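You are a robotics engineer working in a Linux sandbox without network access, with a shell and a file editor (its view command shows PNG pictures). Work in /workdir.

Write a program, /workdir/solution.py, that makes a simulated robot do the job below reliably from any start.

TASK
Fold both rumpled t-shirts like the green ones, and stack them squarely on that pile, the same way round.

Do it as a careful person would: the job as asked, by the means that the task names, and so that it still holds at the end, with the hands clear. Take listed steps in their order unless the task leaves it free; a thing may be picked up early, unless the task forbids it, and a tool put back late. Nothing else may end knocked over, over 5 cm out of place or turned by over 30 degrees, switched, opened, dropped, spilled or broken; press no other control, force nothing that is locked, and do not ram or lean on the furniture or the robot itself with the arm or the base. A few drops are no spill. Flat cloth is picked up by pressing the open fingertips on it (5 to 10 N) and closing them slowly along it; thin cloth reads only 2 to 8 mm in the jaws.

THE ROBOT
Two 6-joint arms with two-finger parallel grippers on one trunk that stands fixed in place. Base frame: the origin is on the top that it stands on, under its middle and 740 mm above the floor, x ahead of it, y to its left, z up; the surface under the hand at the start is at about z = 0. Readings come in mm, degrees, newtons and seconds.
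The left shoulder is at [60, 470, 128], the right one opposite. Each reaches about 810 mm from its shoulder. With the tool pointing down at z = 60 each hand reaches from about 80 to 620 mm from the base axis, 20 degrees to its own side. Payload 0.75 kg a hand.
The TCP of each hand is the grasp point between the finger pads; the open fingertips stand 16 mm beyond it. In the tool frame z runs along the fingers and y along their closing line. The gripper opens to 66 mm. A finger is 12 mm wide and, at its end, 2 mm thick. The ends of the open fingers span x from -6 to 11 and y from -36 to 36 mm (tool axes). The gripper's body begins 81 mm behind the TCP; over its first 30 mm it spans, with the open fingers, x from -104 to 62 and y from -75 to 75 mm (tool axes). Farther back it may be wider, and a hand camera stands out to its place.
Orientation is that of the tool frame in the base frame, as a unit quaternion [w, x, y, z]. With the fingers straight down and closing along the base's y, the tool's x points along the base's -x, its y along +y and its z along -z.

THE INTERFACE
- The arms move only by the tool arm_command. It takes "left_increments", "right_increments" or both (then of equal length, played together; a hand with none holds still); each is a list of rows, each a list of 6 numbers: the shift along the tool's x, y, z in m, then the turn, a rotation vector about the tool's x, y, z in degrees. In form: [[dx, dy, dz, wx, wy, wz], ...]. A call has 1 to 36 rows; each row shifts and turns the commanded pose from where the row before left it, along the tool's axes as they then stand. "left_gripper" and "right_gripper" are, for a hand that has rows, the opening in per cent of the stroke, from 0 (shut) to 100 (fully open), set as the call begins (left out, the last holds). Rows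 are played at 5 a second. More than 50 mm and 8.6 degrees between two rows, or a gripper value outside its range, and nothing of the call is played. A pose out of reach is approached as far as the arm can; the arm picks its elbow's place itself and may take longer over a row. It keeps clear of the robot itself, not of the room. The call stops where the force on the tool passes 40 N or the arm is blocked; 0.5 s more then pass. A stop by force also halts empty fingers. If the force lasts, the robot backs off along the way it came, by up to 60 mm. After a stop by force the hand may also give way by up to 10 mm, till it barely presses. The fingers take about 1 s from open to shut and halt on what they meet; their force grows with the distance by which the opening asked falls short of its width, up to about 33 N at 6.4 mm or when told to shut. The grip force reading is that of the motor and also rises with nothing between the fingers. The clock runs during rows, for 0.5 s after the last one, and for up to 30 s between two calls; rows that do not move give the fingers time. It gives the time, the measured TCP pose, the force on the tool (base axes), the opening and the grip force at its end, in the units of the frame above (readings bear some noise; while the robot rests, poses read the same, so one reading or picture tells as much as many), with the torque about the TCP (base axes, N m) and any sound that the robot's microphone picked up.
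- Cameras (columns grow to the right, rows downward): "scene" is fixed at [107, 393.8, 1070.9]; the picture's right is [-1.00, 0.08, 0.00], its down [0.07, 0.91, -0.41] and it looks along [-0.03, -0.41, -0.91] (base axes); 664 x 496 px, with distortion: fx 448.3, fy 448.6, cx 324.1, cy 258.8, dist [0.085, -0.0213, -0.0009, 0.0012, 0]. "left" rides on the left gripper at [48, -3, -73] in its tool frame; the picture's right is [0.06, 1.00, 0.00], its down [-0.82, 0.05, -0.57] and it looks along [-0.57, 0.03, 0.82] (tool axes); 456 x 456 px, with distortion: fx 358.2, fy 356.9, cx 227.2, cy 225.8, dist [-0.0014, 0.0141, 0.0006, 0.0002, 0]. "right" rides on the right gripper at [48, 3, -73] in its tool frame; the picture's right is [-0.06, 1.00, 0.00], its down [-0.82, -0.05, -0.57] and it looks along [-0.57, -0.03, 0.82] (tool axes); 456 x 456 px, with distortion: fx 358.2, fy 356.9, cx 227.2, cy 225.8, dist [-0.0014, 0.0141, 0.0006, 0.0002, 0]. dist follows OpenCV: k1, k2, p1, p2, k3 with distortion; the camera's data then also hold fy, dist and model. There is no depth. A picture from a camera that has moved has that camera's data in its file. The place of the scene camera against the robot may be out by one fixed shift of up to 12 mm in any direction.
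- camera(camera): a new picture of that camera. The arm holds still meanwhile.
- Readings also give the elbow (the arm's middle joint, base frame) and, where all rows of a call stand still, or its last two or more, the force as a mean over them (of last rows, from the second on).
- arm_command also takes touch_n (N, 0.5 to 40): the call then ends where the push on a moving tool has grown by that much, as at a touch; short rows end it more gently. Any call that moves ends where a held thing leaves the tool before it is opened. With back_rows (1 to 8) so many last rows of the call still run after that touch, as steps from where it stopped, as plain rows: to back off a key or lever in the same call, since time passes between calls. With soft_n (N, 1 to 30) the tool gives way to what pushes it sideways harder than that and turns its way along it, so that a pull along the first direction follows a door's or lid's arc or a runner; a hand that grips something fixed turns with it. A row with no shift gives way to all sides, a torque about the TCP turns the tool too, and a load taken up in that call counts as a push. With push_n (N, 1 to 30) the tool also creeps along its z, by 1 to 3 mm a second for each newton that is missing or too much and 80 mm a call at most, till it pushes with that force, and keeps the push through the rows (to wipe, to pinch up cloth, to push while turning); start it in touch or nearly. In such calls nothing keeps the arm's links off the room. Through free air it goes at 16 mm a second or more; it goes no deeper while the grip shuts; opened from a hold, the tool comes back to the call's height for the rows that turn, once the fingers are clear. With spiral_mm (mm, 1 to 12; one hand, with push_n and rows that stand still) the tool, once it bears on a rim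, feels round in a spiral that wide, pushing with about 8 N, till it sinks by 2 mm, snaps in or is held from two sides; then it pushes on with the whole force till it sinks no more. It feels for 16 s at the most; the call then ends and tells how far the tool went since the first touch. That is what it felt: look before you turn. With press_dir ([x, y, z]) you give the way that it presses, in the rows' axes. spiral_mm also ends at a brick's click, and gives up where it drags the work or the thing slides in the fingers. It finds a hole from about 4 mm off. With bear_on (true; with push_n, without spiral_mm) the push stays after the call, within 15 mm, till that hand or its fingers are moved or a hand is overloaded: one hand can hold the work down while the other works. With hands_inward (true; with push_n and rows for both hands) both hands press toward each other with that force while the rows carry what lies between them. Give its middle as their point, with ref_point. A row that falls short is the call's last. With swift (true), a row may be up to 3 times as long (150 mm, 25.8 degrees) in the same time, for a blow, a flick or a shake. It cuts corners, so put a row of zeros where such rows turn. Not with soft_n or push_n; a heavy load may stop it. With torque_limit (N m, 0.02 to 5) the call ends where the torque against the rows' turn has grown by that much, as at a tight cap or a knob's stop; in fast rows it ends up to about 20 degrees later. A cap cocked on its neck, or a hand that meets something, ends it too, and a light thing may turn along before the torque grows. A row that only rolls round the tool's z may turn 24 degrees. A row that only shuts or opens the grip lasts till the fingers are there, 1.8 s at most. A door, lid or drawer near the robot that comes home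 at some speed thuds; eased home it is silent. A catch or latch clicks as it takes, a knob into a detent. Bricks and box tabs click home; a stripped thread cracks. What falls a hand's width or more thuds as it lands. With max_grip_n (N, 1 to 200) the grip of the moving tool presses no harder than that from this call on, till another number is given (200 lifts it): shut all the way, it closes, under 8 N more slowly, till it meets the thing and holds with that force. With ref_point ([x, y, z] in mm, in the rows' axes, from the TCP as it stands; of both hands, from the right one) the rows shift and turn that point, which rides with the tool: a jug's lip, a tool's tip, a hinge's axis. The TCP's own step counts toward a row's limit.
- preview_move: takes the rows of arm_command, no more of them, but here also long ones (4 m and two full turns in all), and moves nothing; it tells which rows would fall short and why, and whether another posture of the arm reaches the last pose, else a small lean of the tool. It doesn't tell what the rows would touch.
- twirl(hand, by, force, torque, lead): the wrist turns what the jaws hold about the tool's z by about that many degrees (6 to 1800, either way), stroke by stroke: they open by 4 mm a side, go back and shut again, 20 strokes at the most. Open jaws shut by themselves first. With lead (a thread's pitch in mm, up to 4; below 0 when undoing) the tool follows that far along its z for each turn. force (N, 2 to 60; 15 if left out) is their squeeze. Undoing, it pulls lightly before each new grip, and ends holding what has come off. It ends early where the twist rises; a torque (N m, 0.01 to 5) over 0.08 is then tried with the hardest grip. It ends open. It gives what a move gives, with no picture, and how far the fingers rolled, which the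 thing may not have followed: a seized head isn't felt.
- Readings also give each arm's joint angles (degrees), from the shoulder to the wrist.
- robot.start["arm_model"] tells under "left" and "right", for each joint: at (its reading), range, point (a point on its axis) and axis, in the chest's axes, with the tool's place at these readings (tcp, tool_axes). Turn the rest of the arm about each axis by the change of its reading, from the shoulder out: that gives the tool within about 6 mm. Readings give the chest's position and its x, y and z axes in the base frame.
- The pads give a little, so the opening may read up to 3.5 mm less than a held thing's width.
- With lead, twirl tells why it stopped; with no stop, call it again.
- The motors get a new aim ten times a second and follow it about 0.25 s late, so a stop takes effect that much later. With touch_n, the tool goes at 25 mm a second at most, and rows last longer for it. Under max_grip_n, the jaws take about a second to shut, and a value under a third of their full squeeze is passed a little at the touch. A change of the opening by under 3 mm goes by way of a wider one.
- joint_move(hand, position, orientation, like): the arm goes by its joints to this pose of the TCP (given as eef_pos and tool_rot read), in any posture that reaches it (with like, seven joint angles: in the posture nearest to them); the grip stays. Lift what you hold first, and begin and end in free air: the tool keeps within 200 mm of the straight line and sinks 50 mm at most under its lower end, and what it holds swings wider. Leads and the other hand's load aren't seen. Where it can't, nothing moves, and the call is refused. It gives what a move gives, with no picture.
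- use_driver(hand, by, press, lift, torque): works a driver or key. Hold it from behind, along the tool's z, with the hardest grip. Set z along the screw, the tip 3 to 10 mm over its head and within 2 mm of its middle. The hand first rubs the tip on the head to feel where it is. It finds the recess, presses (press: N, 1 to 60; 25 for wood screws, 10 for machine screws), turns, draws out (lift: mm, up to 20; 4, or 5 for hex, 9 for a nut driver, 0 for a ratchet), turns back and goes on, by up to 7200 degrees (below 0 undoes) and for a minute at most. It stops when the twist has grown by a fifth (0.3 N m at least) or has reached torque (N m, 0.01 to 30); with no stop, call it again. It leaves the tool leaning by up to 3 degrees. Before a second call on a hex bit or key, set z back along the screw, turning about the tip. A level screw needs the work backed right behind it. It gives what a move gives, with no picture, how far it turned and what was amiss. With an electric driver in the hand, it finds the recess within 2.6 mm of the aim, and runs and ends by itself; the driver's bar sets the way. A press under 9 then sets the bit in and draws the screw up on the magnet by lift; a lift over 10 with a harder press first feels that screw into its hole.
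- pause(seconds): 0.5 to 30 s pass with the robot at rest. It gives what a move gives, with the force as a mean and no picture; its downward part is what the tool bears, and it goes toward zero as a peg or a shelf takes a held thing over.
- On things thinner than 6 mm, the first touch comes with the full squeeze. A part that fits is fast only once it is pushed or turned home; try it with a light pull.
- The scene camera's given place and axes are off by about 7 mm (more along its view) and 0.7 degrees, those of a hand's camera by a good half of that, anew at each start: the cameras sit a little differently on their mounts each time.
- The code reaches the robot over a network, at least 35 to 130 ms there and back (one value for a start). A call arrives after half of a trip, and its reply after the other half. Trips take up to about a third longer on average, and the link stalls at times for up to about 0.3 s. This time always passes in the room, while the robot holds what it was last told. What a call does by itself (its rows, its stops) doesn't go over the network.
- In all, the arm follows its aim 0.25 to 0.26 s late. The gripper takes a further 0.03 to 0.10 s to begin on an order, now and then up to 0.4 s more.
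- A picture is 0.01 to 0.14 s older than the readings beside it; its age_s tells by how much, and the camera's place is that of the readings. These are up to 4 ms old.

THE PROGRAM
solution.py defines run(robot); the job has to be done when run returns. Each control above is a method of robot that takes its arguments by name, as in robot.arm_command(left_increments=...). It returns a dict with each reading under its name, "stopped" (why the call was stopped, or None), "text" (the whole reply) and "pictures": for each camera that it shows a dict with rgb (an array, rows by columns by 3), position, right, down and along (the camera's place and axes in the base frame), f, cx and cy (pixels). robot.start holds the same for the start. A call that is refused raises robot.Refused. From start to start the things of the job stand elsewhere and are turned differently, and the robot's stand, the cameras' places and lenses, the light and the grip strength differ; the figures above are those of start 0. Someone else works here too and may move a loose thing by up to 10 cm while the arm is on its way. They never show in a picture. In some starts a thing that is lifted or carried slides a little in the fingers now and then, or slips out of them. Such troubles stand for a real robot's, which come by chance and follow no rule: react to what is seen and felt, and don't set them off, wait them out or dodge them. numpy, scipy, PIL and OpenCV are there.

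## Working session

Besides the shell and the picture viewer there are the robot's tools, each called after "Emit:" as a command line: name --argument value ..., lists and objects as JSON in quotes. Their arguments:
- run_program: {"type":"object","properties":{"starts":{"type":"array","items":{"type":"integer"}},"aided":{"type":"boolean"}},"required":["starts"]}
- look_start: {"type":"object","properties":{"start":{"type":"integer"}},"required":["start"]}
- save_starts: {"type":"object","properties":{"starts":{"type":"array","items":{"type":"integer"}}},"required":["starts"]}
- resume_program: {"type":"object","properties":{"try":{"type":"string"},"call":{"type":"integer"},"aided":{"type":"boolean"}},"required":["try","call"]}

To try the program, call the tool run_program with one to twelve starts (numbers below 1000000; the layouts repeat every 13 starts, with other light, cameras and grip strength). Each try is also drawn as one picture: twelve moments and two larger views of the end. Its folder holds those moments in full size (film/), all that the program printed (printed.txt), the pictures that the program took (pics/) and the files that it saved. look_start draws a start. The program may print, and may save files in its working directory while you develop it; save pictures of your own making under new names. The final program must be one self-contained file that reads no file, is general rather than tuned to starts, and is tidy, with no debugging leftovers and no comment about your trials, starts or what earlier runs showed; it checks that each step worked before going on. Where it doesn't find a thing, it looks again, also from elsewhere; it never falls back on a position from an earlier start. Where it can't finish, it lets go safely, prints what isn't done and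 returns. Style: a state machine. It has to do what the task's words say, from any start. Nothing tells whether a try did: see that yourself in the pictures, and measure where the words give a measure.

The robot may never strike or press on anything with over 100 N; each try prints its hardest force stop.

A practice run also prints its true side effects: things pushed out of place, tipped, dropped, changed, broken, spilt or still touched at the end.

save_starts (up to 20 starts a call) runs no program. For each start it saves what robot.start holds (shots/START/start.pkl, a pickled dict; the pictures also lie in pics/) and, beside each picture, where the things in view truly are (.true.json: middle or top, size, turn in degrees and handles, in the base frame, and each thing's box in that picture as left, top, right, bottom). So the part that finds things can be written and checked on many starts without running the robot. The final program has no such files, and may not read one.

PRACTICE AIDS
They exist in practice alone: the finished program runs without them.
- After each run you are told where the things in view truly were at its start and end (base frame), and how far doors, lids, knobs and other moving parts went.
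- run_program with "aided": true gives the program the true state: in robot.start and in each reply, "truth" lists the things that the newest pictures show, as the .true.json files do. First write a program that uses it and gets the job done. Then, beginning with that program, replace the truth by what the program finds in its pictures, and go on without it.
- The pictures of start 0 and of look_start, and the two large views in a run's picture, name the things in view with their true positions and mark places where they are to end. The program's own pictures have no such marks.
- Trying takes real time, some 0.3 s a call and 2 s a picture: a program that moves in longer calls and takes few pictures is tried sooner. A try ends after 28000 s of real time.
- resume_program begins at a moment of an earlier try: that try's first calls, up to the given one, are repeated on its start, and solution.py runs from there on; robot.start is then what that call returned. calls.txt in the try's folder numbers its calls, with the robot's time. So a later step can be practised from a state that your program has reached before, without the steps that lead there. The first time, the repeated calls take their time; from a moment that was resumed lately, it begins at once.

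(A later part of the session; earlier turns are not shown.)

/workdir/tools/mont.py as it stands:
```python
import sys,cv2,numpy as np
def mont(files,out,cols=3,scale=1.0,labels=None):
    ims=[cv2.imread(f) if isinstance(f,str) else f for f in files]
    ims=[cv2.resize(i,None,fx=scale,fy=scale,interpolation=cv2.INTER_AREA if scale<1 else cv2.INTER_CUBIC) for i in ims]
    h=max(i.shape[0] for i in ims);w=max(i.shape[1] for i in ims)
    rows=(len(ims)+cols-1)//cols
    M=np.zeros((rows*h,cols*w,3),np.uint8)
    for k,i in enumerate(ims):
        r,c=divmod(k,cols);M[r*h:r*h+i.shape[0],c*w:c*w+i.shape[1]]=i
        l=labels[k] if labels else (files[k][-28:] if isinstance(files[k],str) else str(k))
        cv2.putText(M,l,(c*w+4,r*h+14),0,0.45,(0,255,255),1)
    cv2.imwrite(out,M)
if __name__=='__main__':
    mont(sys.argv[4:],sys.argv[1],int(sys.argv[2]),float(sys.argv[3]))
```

View /workdir/pics/m1.png

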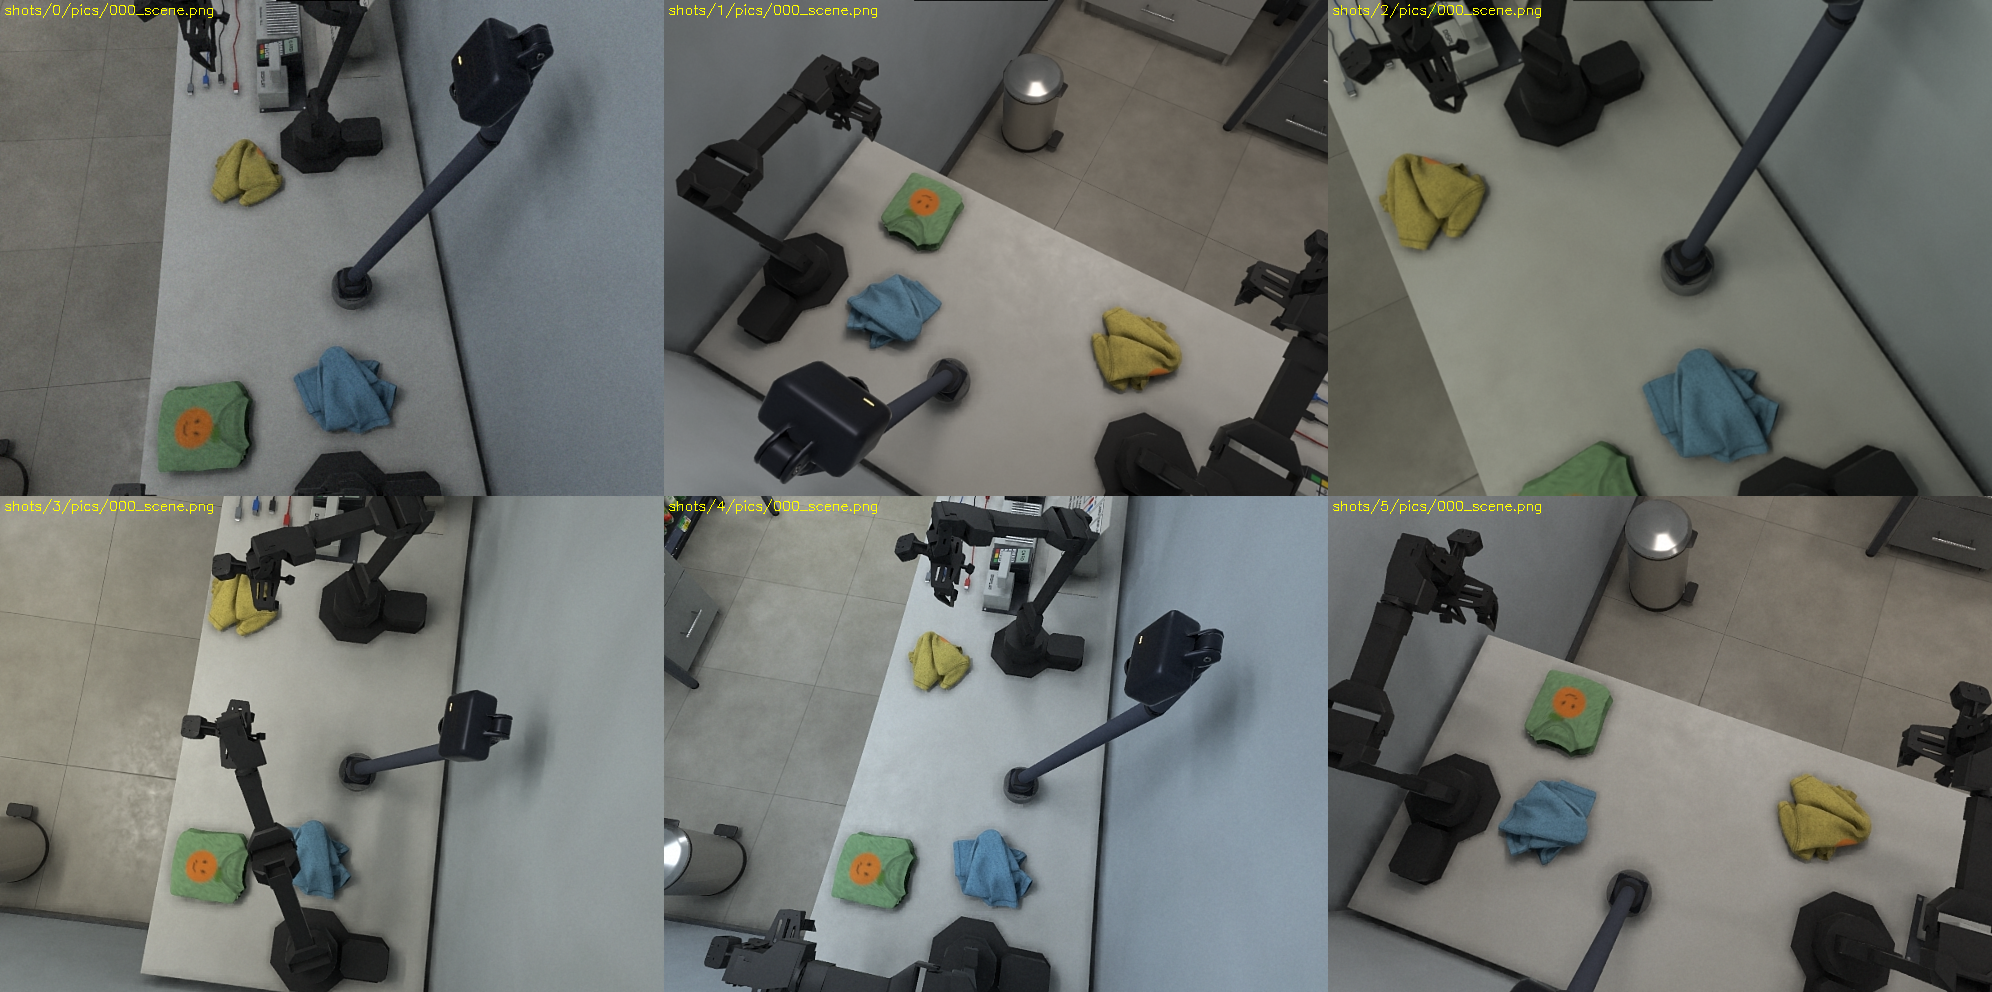

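View /workdir/pics/m2.png

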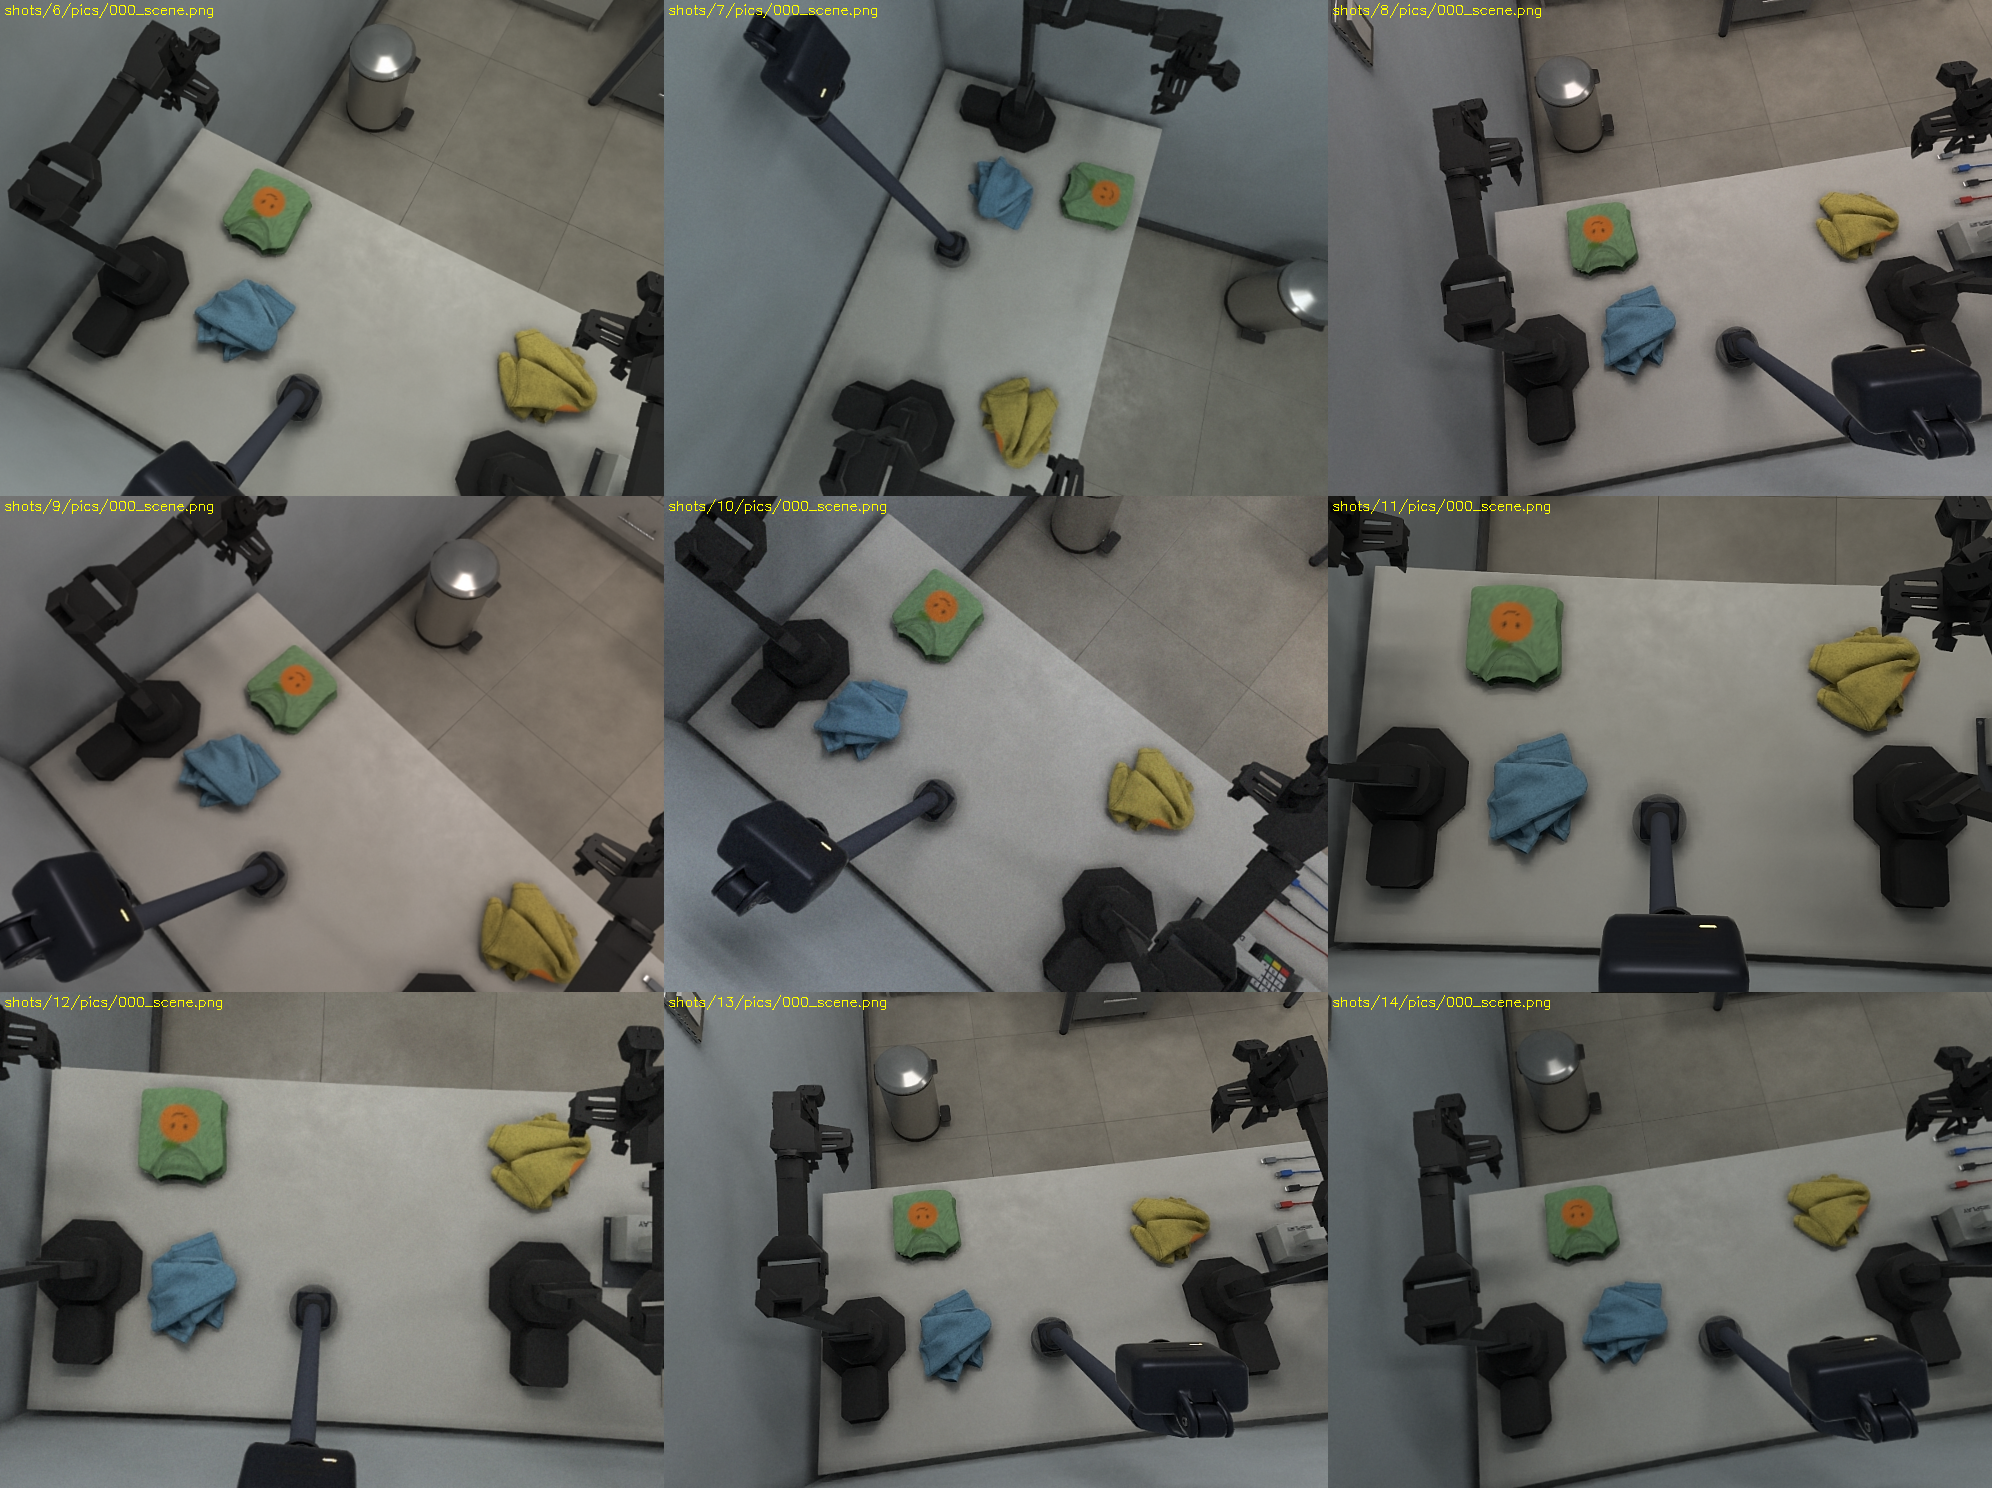

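```bash
cd /workdir && cat > tools/geo.py <<'E'
import numpy as np, cv2, json, pickle
def loadpic(path):
    p=json.load(open(path.replace('.png','.json')))
    p={k:(np.array(v) if isinstance(v,list) else v) for k,v in p.items()}
    p['rgb']=cv2.imread(path)[:,:,::-1].copy()
    return p
def project(p,P):
    P=np.asarray(P,float); d=P-p['position']
    x=d@p['right'];y=d@p['down'];z=d@p['along']
    z=np.where(z<1,1,z)
    x=x/z;y=y/z
    k1,k2,p1,p2,k3=p.get('dist',np.zeros(5))
    r2=np.minimum(x*x+y*y,2.0);s=1+k1*r2+k2*r2**2+k3*r2**3
    xd=x*s+2*p1*x*y+p2*(r2+2*x*x);yd=y*s+p1*(r2+2*y*y)+2*p2*x*y
    return np.stack([p['f']*xd+p['cx'],p.get('fy',p['f'])*yd+p['cy']],-1)
def topview(p,z=0,x0=-300,x1=550,y0=-800,y1=650,res=1.0,grid=True):
    xs=np.arange(x1,x0,-res);ys=np.arange(y1,y0,-res)
    X,Y=np.meshgrid(xs,ys,indexing='ij')
    uv=project(p,np.stack([X,Y,np.full_like(X,z)],-1)).astype(np.float32)
    im=cv2.remap(p['rgb'],uv[...,0],uv[...,1],cv2.INTER_CUBIC)[:,:,::-1].copy()
    if grid:
        for x in range(int(np.ceil(x0/100))*100,int(x1),100):
            for y in range(int(np.ceil(y0/100))*100,int(y1),100):
                cv2.drawMarker(im,(int((y1-y)/res),int((x1-x)/res)),(255,255,255),cv2.MARKER_CROSS,5,1)
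            cv2.putText(im,str(x),(2,int((x1-x)/res)),0,0.35,(0,255,255),1)
        for y in range(int(np.ceil(y0/100))*100,int(y1),100):
            cv2.putText(im,str(y),(int((y1-y)/res)-10,im.shape[0]-4),0,0.35,(0,255,255),1)
    return im
E
python3 -c "
import sys;sys.path.insert(0,'tools')
from geo import *
from mont import mont
for s in range(20):
    d=pickle.load(open(f'shots/{s}/start.pkl','rb'))
    t=json.load(open(f'shots/{s}/pics/000_scene.true.json'))
    p=d['pictures']['scene']
    print(s,'cam',p['position'],p['f'],p['rgb'].shape,d['pictures']['left']['f'],'L',d['left_eef_pos'],'R',d['right_eef_pos'])
    for th in t['things']:
        if 'shirt' in th['name']: print('    ',th['name'],th['centre'],th.get('neck'),th.get('own_corners'),th.get('yaw'))
d=pickle.load(open(f'shots/12/start.pkl','rb'))
cv2.imwrite('pics/t.png',topview(d['pictures']['scene'],res=0.8))
"
```

```text
0 cam [ 107.   393.8 1070.9] 448.3 (496, 664, 3) 358.2 L [395.5, 469.7, 202.9] R [285.8, -437.1, 355.4]
     yellow t-shirt [265.0, -373.0, 22.0] [220.0, -383.0, 4.0] [[300.0, -359.0, 6.0], [317.0, -372.0, 2.0], [253.0, -318.0, 3.0], [328.0, -432.0, 1.0]] None
     blue t-shirt [33.0, 242.0, 22.0] [-28.0, 232.0, 2.0] [[116.0, 265.0, 2.0], [22.0, 325.0, 1.0], [-33.0, 300.0, 1.0], [145.0, 197.0, 1.0]] None
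     folded green t-shirt [350.0, 294.0, 30.0] None None 91.0
     folded green t-shirt [344.0, 288.0, 10.0] None None 89.0
1 cam [ -59.  -145.2 1127. ] 458.1 (496, 664, 3) 358.2 L [395.5, 470.8, 203.2] R [362.1, -463.2, 321.1]
     yellow t-shirt [287.0, -356.0, 22.0] [246.0, -377.0, 4.0] [[317.0, -332.0, 6.0], [337.0, -341.0, 2.0], [261.0, -305.0, 3.0], [363.0, -396.0, 1.0]] None
     blue t-shirt [74.0, 215.0, 22.0] [18.0, 240.0, 2.0] [[157.0, 189.0, 2.0], [110.0, 291.0, 1.0], [51.0, 300.0, 1.0], [143.0, 116.0, 1.0]] None
     folded green t-shirt [350.0, 294.0, 30.0] None None 91.0
     folded green t-shirt [344.0, 288.0, 10.0] None None 89.0
2 cam [ 243.4  328.1 1083.4] 602.9 (496, 664, 3) 358.2 L [396.1, 470.3, 254.7] R [251.6, -381.7, 261.8]
     yellow t-shirt [377.0, -374.0, 22.0] [335.0, -393.0, 4.0] [[408.0, -353.0, 6.0], [428.0, -363.0, 2.0], [355.0, -322.0, 3.0], [451.0, -420.0, 1.0]] None
     blue t-shirt [82.0, 243.0, 22.0] [24.0, 261.0, 2.0] [[167.0, 226.0, 2.0], [110.0, 322.0, 1.0], [49.0, 324.0, 1.0], [163.0, 153.0, 1.0]] None
     folded green t-shirt [350.0, 294.0, 30.0] None None 91.0
     folded green t-shirt [344.0, 288.0, 10.0] None None 89.0
3 cam [  80.2  185.  1485.4] 545.3 (496, 664, 3) 358.2 L [288.1, -3.6, 223.7] R [269.2, -363.8, 256.6]
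     yellow t-shirt [385.0, -447.0, 22.0] [342.0, -465.0, 4.0] [[417.0, -427.0, 6.0], [436.0, -437.0, 2.0], [364.0, -395.0, 3.0], [458.0, -494.0, 1.0]] None
     blue t-shirt [88.0, 241.0, 22.0] [27.0, 246.0, 2.0] [[175.0, 244.0, 2.0], [97.0, 325.0, 1.0], [38.0, 314.0, 1.0], [186.0, 171.0, 1.0]] None
     folded green t-shirt [350.0, 294.0, 30.0] None None 91.0
     folded green t-shirt [344.0, 288.0, 10.0] None None 89.0
4 cam [  36.7  313.  1088. ] 387.3 (496, 664, 3) 358.2 L [395.5, 469.4, 203.2] R [251.3, -379.7, 321.1]
     yellow t-shirt [330.0, -370.0, 22.0] [296.0, -402.0, 4.0] [[353.0, -340.0, 6.0], [375.0, -343.0, 2.0], [292.0, -329.0, 3.0], [415.0, -389.0, 1.0]] None
     blue t-shirt [41.0, 238.0, 22.0] [-20.0, 234.0, 2.0] [[127.0, 253.0, 2.0], [38.0, 322.0, 1.0], [-19.0, 302.0, 1.0], [149.0, 183.0, 1.0]] None
     folded green t-shirt [350.0, 294.0, 30.0] None None 91.0
     folded green t-shirt [344.0, 288.0, 10.0] None None 89.0
5 cam [  33.2  -46.6 1144.5] 483.4 (496, 664, 3) 358.2 L [396.3, 470.8, 266.6] R [398.7, -431.7, 272.9]
     yellow t-shirt [312.0, -364.0, 22.0] [268.0, -378.0, 4.0] [[346.0, -347.0, 6.0], [364.0, -359.0, 2.0], [296.0, -310.0, 3.0], [380.0, -418.0, 1.0]] None
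     blue t-shirt [85.0, 235.0, 22.0] [25.0, 248.0, 2.0] [[172.0, 228.0, 2.0], [104.0, 318.0, 1.0], [44.0, 313.0, 1.0], [175.0, 154.0, 1.0]] None
     folded green t-shirt [350.0, 294.0, 30.0] None None 91.0
     folded green t-shirt [344.0, 288.0, 10.0] None None 89.0
6 cam [ 9.0000e-01 -8.6600e+01  1.1449e+03] 478.5 (496, 664, 3) 358.2 L [396.3, 469.4, 256.2] R [325.9, -433.9, 261.4]
     yellow t-shirt [303.0, -458.0, 22.0] [259.0, -470.0, 4.0] [[337.0, -441.0, 6.0], [355.0, -454.0, 2.0], [289.0, -403.0, 3.0], [369.0, -514.0, 1.0]] None
     blue t-shirt [86.0, 204.0, 22.0] [29.0, 226.0, 2.0] [[170.0, 183.0, 2.0], [118.0, 282.0, 1.0], [58.0, 287.0, 1.0], [161.0, 110.0, 1.0]] None
     folded green t-shirt [350.0, 294.0, 30.0] None None 91.0
     folded green t-shirt [344.0, 289.0, 10.0] None None 89.0
7 cam [ 209.7 -263.  1103.2] 389.0 (496, 664, 3) 358.2 L [396.5, 469.3, 244.3] R [382.4, -436.9, 248.1]
     yellow t-shirt [319.0, -372.0, 22.0] [277.0, -391.0, 4.0] [[351.0, -351.0, 6.0], [370.0, -361.0, 2.0], [297.0, -320.0, 3.0], [392.0, -418.0, 1.0]] None
     blue t-shirt [73.0, 216.0, 22.0] [16.0, 239.0, 2.0] [[157.0, 193.0, 2.0], [106.0, 293.0, 1.0], [46.0, 300.0, 1.0], [147.0, 120.0, 1.0]] None
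     folded green t-shirt [350.0, 294.0, 30.0] None None 91.0
     folded green t-shirt [344.0, 288.0, 10.0] None None 89.0
8 cam [-109.1  223.3 1101.5] 427.1 (496, 664, 3) 358.2 L [397.3, 470.2, 292.6] R [311.2, -435.3, 298.6]
     yellow t-shirt [277.0, -397.0, 22.0] [231.0, -400.0, 4.0] [[314.0, -389.0, 6.0], [328.0, -405.0, 2.0], [274.0, -341.0, 3.0], [330.0, -466.0, 1.0]] None
     blue t-shirt [83.0, 235.0, 22.0] [22.0, 237.0, 2.0] [[169.0, 243.0, 2.0], [88.0, 319.0, 1.0], [29.0, 305.0, 1.0], [185.0, 170.0, 1.0]] None
     folded green t-shirt [350.0, 294.0, 30.0] None None 91.0
     folded green t-shirt [344.0, 288.0, 10.0] None None 89.0
9 cam [  37.1 -161.5 1150.4] 497.9 (496, 664, 3) 358.2 L [396.5, 469.6, 265.2] R [407.0, -433.6, 270.5]
     yellow t-shirt [324.0, -480.0, 22.0] [279.0, -492.0, 4.0] [[358.0, -464.0, 6.0], [376.0, -477.0, 2.0], [310.0, -425.0, 3.0], [390.0, -536.0, 1.0]] None
     blue t-shirt [92.0, 243.0, 22.0] [33.0, 260.0, 2.0] [[178.0, 228.0, 2.0], [119.0, 323.0, 1.0], [58.0, 324.0, 1.0], [174.0, 154.0, 1.0]] None
     folded green t-shirt [350.0, 294.0, 30.0] None None 91.0
     folded green t-shirt [344.0, 288.0, 10.0] None None 89.0
10 cam [  28.3 -128.8 1153.2] 487.4 (496, 664, 3) 358.2 L [396.7, 470.4, 303.1] R [353.4, -458.5, 309.4]
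     yellow t-shirt [341.0, -380.0, 22.0] [296.0, -389.0, 4.0] [[376.0, -366.0, 6.0], [393.0, -380.0, 2.0], [330.0, -325.0, 3.0], [403.0, -441.0, 1.0]] None
     blue t-shirt [36.0, 263.0, 22.0] [-25.0, 252.0, 2.0] [[119.0, 289.0, 2.0], [22.0, 347.0, 1.0], [-32.0, 320.0, 1.0], [149.0, 222.0, 1.0]] None
     folded green t-shirt [350.0, 294.0, 30.0] None None 91.0
     folded green t-shirt [344.0, 288.0, 10.0] None None 89.0
11 cam [ -23.9   36.9 1120.5] 576.5 (496, 664, 3) 358.2 L [395.2, 469.5, 203.2] R [263.6, -325.4, 356.8]
     yellow t-shirt [297.0, -391.0, 22.0] [263.0, -423.0, 4.0] [[320.0, -361.0, 6.0], [342.0, -365.0, 2.0], [259.0, -349.0, 3.0], [382.0, -411.0, 1.0]] None
     blue t-shirt [40.0, 232.0, 22.0] [-20.0, 224.0, 2.0] [[125.0, 253.0, 2.0], [32.0, 316.0, 1.0], [-24.0, 292.0, 1.0], [151.0, 184.0, 1.0]] None
     folded green t-shirt [350.0, 294.0, 30.0] None None 91.0
     folded green t-shirt [344.0, 289.0, 10.0] None None 89.0
12 cam [  72.2  -17.8 1159.6] 545.2 (496, 664, 3) 358.2 L [396.5, 470.6, 270.9] R [321.6, -443.3, 276.6]
     yellow t-shirt [340.0, -459.0, 22.0] [303.0, -487.0, 4.0] [[366.0, -432.0, 6.0], [387.0, -437.0, 2.0], [306.0, -414.0, 3.0], [422.0, -487.0, 1.0]] None
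     blue t-shirt [26.0, 257.0, 22.0] [-35.0, 245.0, 2.0] [[108.0, 283.0, 2.0], [12.0, 340.0, 1.0], [-42.0, 313.0, 1.0], [139.0, 216.0, 1.0]] None
     folded green t-shirt [350.0, 294.0, 30.0] None None 91.0
     folded green t-shirt [344.0, 289.0, 10.0] None None 89.0
13 cam [-109.3  183.1 1104.9] 424.4 (496, 664, 3) 358.2 L [396.9, 469.5, 278.6] R [393.8, -428.0, 284.1]
     yellow t-shirt [265.0, -373.0, 22.0] [220.0, -383.0, 4.0] [[300.0, -359.0, 6.0], [317.0, -372.0, 2.0], [253.0, -318.0, 3.0], [328.0, -432.0, 1.0]] None
     blue t-shirt [33.0, 242.0, 22.0] [-28.0, 232.0, 2.0] [[116.0, 265.0, 2.0], [22.0, 325.0, 1.0], [-33.0, 300.0, 1.0], [145.0, 197.0, 1.0]] None
     folded green t-shirt [350.0, 294.0, 30.0] None None 91.0
     folded green t-shirt [344.0, 288.0, 10.0] None None 89.0
14 cam [-110.8  187.1 1118.5] 453.1 (496, 664, 3) 358.2 L [396.1, 470.9, 243.5] R [330.5, -485.3, 248.4]
     yellow t-shirt [287.0, -356.0, 22.0] [246.0, -377.0, 4.0] [[317.0, -332.0, 6.0], [337.0, -341.0, 2.0], [261.0, -305.0, 3.0], [363.0, -396.0, 1.0]] None
     blue t-shirt [74.0, 215.0, 22.0] [18.0, 240.0, 2.0] [[157.0, 189.0, 2.0], [110.0, 291.0, 1.0], [51.0, 300.0, 1.0], [143.0, 116.0, 1.0]] None
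     folded green t-shirt [350.0, 294.0, 30.0] None None 91.0
     folded green t-shirt [344.0, 288.0, 10.0] None None 89.0
15 cam [ 501.5  -70.1 1054.9] 556.1 (496, 664, 3) 358.2 L [395.8, 470.0, 245.8] R [311.5, -370.2, 252.9]
     yellow t-shirt [377.0, -374.0, 22.0] [335.0, -393.0, 4.0] [[408.0, -353.0, 6.0], [428.0, -363.0, 2.0], [355.0, -322.0, 3.0], [451.0, -420.0, 1.0]] None
     blue t-shirt [82.0, 243.0, 22.0] [24.0, 261.0, 2.0] [[167.0, 226.0, 2.0], [110.0, 322.0, 1.0], [49.0, 324.0, 1.0], [163.0, 153.0, 1.0]] None
     folded green t-shirt [350.0, 294.0, 30.0] None None 91.0
     folded green t-shirt [344.0, 288.0, 10.0] None None 89.0
16 cam [  68.4   84.7 1172.7] 402.8 (496, 664, 3) 358.2 L [395.2, 469.2, 203.0] R [268.2, -371.9, 340.0]
     yellow t-shirt [385.0, -447.0, 22.0] [342.0, -465.0, 4.0] [[417.0, -427.0, 6.0], [436.0, -437.0, 2.0], [364.0, -395.0, 3.0], [458.0, -494.0, 1.0]] None
     blue t-shirt [88.0, 241.0, 22.0] [27.0, 246.0, 2.0] [[175.0, 244.0, 2.0], [97.0, 325.0, 1.0], [38.0, 314.0, 1.0], [186.0, 171.0, 1.0]] None
     folded green t-shirt [350.0, 294.0, 30.0] None None 91.0
     folded green t-shirt [344.0, 288.0, 10.0] None None 89.0
17 cam [ -42.5   31.7 1124. ] 588.2 (496, 664, 3) 358.2 L [397.2, 469.0, 285.7] R [329.8, -340.6, 292.0]
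     yellow t-shirt [330.0, -370.0, 22.0] [296.0, -402.0, 4.0] [[353.0, -340.0, 6.0], [375.0, -343.0, 2.0], [292.0, -329.0, 3.0], [415.0, -389.0, 1.0]] None
     blue t-shirt [41.0, 238.0, 22.0] [-20.0, 234.0, 2.0] [[127.0, 253.0, 2.0], [38.0, 322.0, 1.0], [-19.0, 302.0, 1.0], [149.0, 183.0, 1.0]] None
     folded green t-shirt [350.0, 294.0, 30.0] None None 91.0
     folded green t-shirt [344.0, 288.0, 10.0] None None 89.0
18 cam [ 360.5 -256.4 1068.9] 371.3 (496, 664, 3) 358.2 L [396.9, 471.0, 294.6] R [283.2, -308.0, 301.6]
     yellow t-shirt [312.0, -364.0, 22.0] [268.0, -378.0, 4.0] [[346.0, -347.0, 6.0], [364.0, -359.0, 2.0], [296.0, -310.0, 3.0], [380.0, -418.0, 1.0]] None
     blue t-shirt [85.0, 235.0, 22.0] [25.0, 248.0, 2.0] [[172.0, 228.0, 2.0], [104.0, 318.0, 1.0], [44.0, 313.0, 1.0], [175.0, 154.0, 1.0]] None
     folded green t-shirt [350.0, 294.0, 30.0] None None 91.0
     folded green t-shirt [344.0, 288.0, 10.0] None None 89.0
19 cam [ 498.   -85.6 1085.6] 631.6 (496, 664, 3) 358.2 L [396.1, 469.4, 253.4] R [309.6, -398.0, 258.6]
     yellow t-shirt [303.0, -458.0, 22.0] [258.0, -470.0, 4.0] [[337.0, -441.0, 6.0], [355.0, -454.0, 2.0], [289.0, -403.0, 3.0], [369.0, -514.0, 1.0]] None
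     blue t-shirt [86.0, 204.0, 22.0] [29.0, 226.0, 2.0] [[170.0, 183.0, 2.0], [118.0, 282.0, 1.0], [58.0, 287.0, 1.0], [161.0, 109.0, 1.0]] None
     folded green t-shirt [350.0, 294.0, 30.0] None None 91.0
     folded green t-shirt [344.0, 288.0, 10.0] None None 89.0
```

View /workdir/pics/t.png

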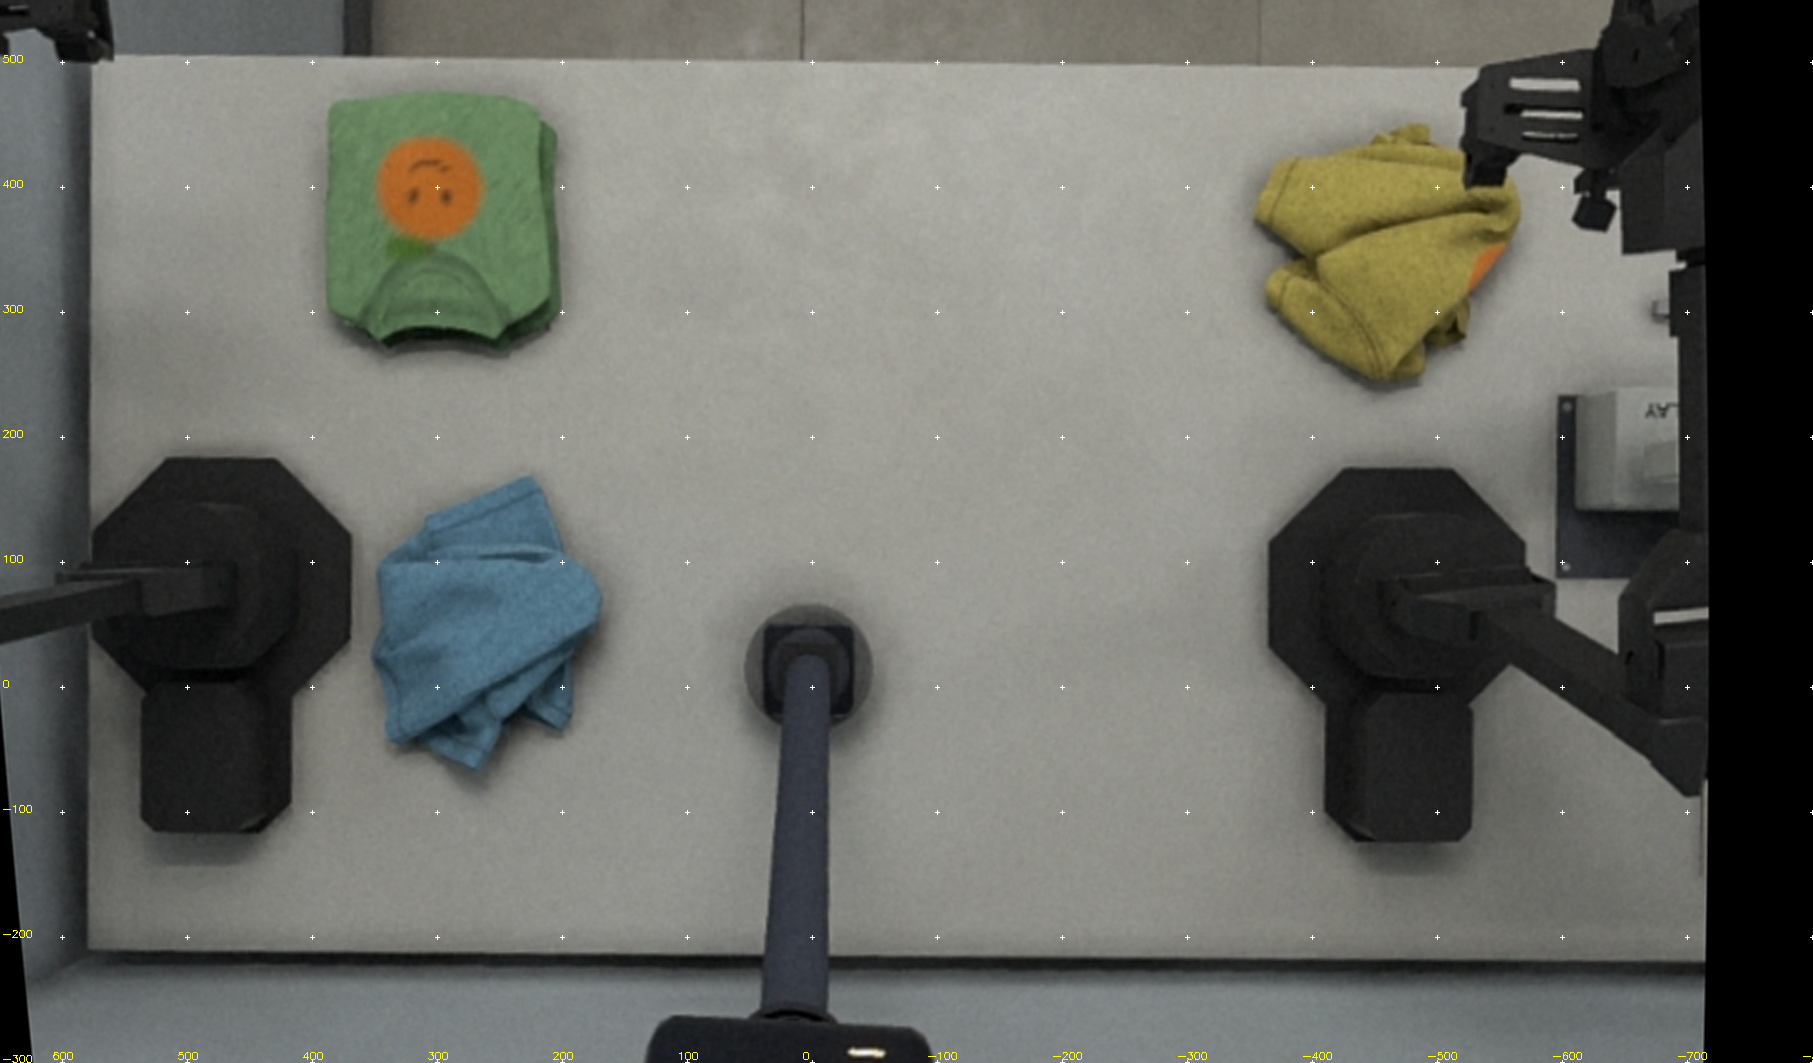

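```bash
which gcc g++ cc clang rustc go tcc make; python3 --version; pip list 2>/dev/null; lscpu | head -40; df -h /workdir /tmp
```

```text
Python 3.13.15
Filesystem      Size  Used Avail Use% Mounted on
/dev/vda        252G  1.4G   80G   2% /
/dev/vda        252G  1.4G   80G   2% /which: no gcc in (/usr/local/sbin:/usr/local/bin:/usr/sbin:/usr/bin:/sbin:/bin)
which: no g++ in (/usr/local/sbin:/usr/local/bin:/usr/sbin:/usr/bin:/sbin:/bin)
which: no cc in (/usr/local/sbin:/usr/local/bin:/usr/sbin:/usr/bin:/sbin:/bin)
which: no clang in (/usr/local/sbin:/usr/local/bin:/usr/sbin:/usr/bin:/sbin:/bin)
which: no rustc in (/usr/local/sbin:/usr/local/bin:/usr/sbin:/usr/bin:/sbin:/bin)
which: no go in (/usr/local/sbin:/usr/local/bin:/usr/sbin:/usr/bin:/sbin:/bin)
which: no tcc in (/usr/local/sbin:/usr/local/bin:/usr/sbin:/usr/bin:/sbin:/bin)
which: no make in (/usr/local/sbin:/usr/local/bin:/usr/sbin:/usr/bin:/sbin:/bin)
bash: lscpu: command not found
```

```bash
cd /workdir && python3 tools/mont.py pics/m1.png 3 1 shots/{15,16,17,18,19}/pics/000_scene.png shots/3/pics/000_left.png
```

```text
(no output)
```

View /workdir/pics/m1.png

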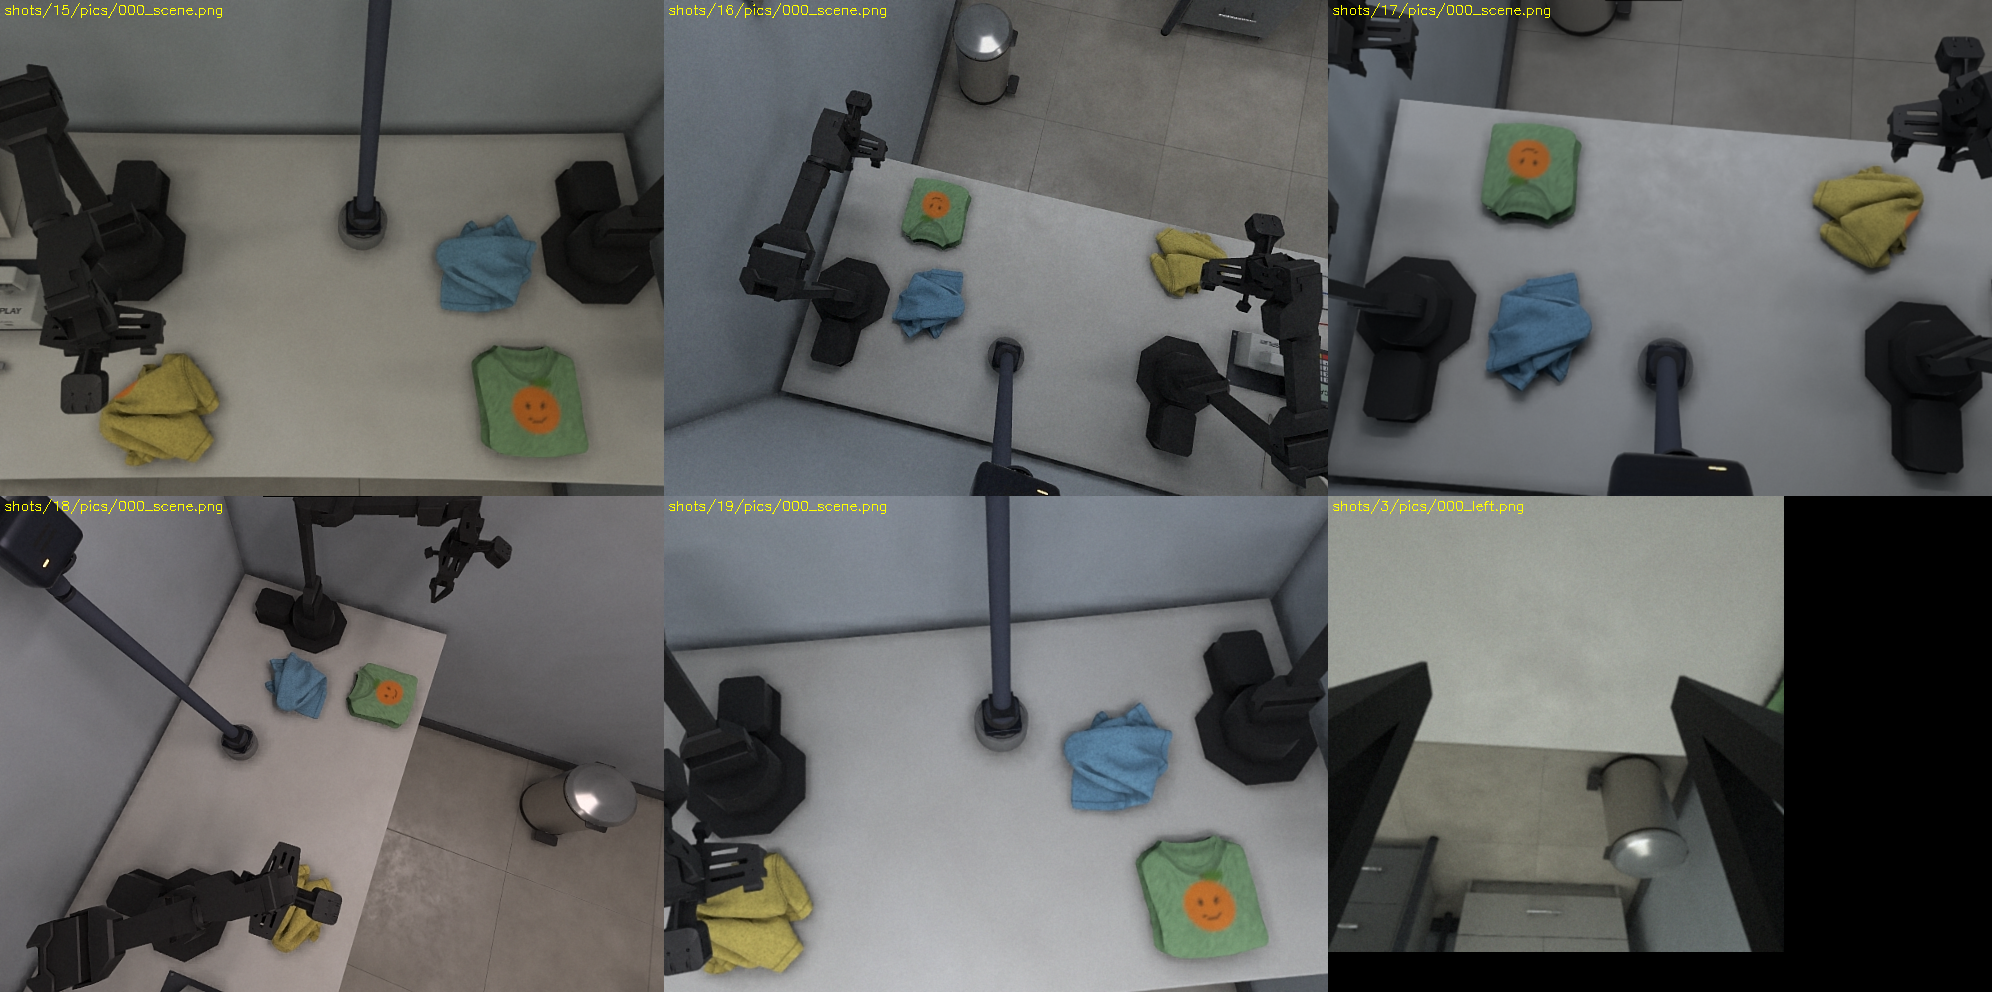

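```bash
mkdir -p /workdir/src && cd /workdir && cat > src/lib0.py <<'E'
import time
import numpy as np, cv2
from scipy.spatial.transform import Rotation as Rot, Slerp
SH={'left':np.array([60,470,128.]),'right':np.array([60,-470,128.])}
def unit(v):
    v=np.asarray(v,float);return v/np.linalg.norm(v)
def down(yaw=0,tilt=0,tdir=None):
    """yaw: heading (deg) that the camera looks toward; tilt: fingers lean toward tdir"""
    R=Rot.from_euler('z',yaw,degrees=True).as_matrix()@np.diag([-1.,1,-1])
    if tdir is None: tdir=yaw
    a=np.radians(tdir)
    return Rot.from_rotvec(np.radians(tilt)*np.array([np.sin(a),-np.cos(a),0])).as_matrix()@R
class Bot:
    def __init__(s,robot):
        s.r=robot;s.last=robot.start;s.cmd={};s.t0=time.time()
        for h in SH: s.cmd[h]=s.pose(h)
    def pose(s,h):
        q=s.last[h+'_tool_rot']
        return np.array(s.last[h+'_eef_pos'],float),Rot.from_quat([q[1],q[2],q[3],q[0]]).as_matrix()
    def rep(s,tag,hs):
        for h in hs:
            p,R=s.pose(h);c,C=s.cmd[h]
            print(f"{tag} t={s.last['clock']:.1f} real={time.time()-s.t0:.0f} {h} p={p} err={(p-c).round(1)} rerr={np.degrees(Rot.from_matrix(R@C.T).as_rotvec()).round(1)} F={s.last[h+'_contact_force']} open={s.last[h+'_opening']} ff={s.last[h+'_finger_force']} stop={s.last['stopped']}",flush=True)
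    def go(s,tag='',step=40,rstep=8,hold=0,grip=None,n=None,**kw):
        tg={h:kw.pop(h) for h in SH if h in kw}
        tg={h:(v if isinstance(v,list) else [v]) for h,v in tg.items()}
        rows={h:[] for h in tg}
        for k in range(len(next(iter(tg.values())))):
            m=1
            for h in tg:
                p,R=tg[h][k];c,C=s.cmd[h]
                p=c if p is None else np.array(p,float);R=C if R is None else R
                tg[h][k]=(p,R)
                m=max(m,np.linalg.norm(p-c)/step,np.degrees(Rot.from_matrix(C.T@R).magnitude())/rstep)
            m=n or int(np.ceil(m-1e-6))
            for h in tg:
                p,R=tg[h][k];c,C=s.cmd[h]
                w=Rot.from_matrix(C.T@R).as_rotvec()/m;D=Rot.from_rotvec(w).as_matrix()
                for i in range(m):
                    rows[h].append([*(C.T@(p-c)/m/1000),*np.degrees(w)]);C=C@D
                s.cmd[h]=(p,R)
        for h in rows: rows[h]+=[[0]*6]*hold
        N=len(next(iter(rows.values())))
        for a in range(0,N,36):
            args={h+'_increments':[[float(x) for x in r] for r in rows[h][a:a+36]] for h in rows}
            if grip is not None:
                for h in rows:
                    g=grip.get(h) if isinstance(grip,dict) else grip
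                    if g is not None: args[h+'_gripper']=g
            s.last=s.r.arm_command(**args,**kw)
        s.rep(tag,tg)
        return s.last
    def pic(s,c):
        r=s.r.camera(camera=c)
        print('pic',c,f"real={time.time()-s.t0:.0f}",flush=True)
        if 'truth' in r:
            s.truth=r['truth']
        return r['pictures'][c]
E
cat > src/e1.py <<'E'
def run(robot):
    import os
    print(os.getcwd(), robot.start.get('truth'))
    b=Bot(robot)
    r=b.go('a',right=((280,-100,250),down(50)))
    print(r['text'],list(r.keys()),list(r['pictures'].keys()))
    b.go('hold',right=(None,None))
    b.go('hold',right=(None,None))
    b.go('b',right=((280,-100,50),down(50)))
    b.go('hold',right=(None,None))
    r=b.go('touch',right=((280,-100,0),down(50)),step=5,touch_n=5)
    print(r['text'])
    r=b.go('hold',right=(None,None),hold=2)
    r=b.go('push',right=(None,None),hold=5,push_n=7)
    print(r['text'])
    b.pic('right')
    r=b.go('up',right=((280,-100,100),None))
    r=b.go('over',right=((340,-459,200),down(0)))
    b.pic('right')
    r=b.go('dn',right=((340,-459,60),down(0)))
    r=b.go('touch',right=((340,-459,0),None),step=5,touch_n=5)
    r=b.go('close',right=(None,None),hold=6,grip=0)
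    print(r['text'])
    b.pic('right')
    r=b.go('lift',right=[((340,-459,200),None),((300,-100,550),down(55,60))])
    b.pic('scene');b.pic('right')
    print(b.truth)
E
cat src/lib0.py src/e1.py > solution.py
```

```text
(no output)
```

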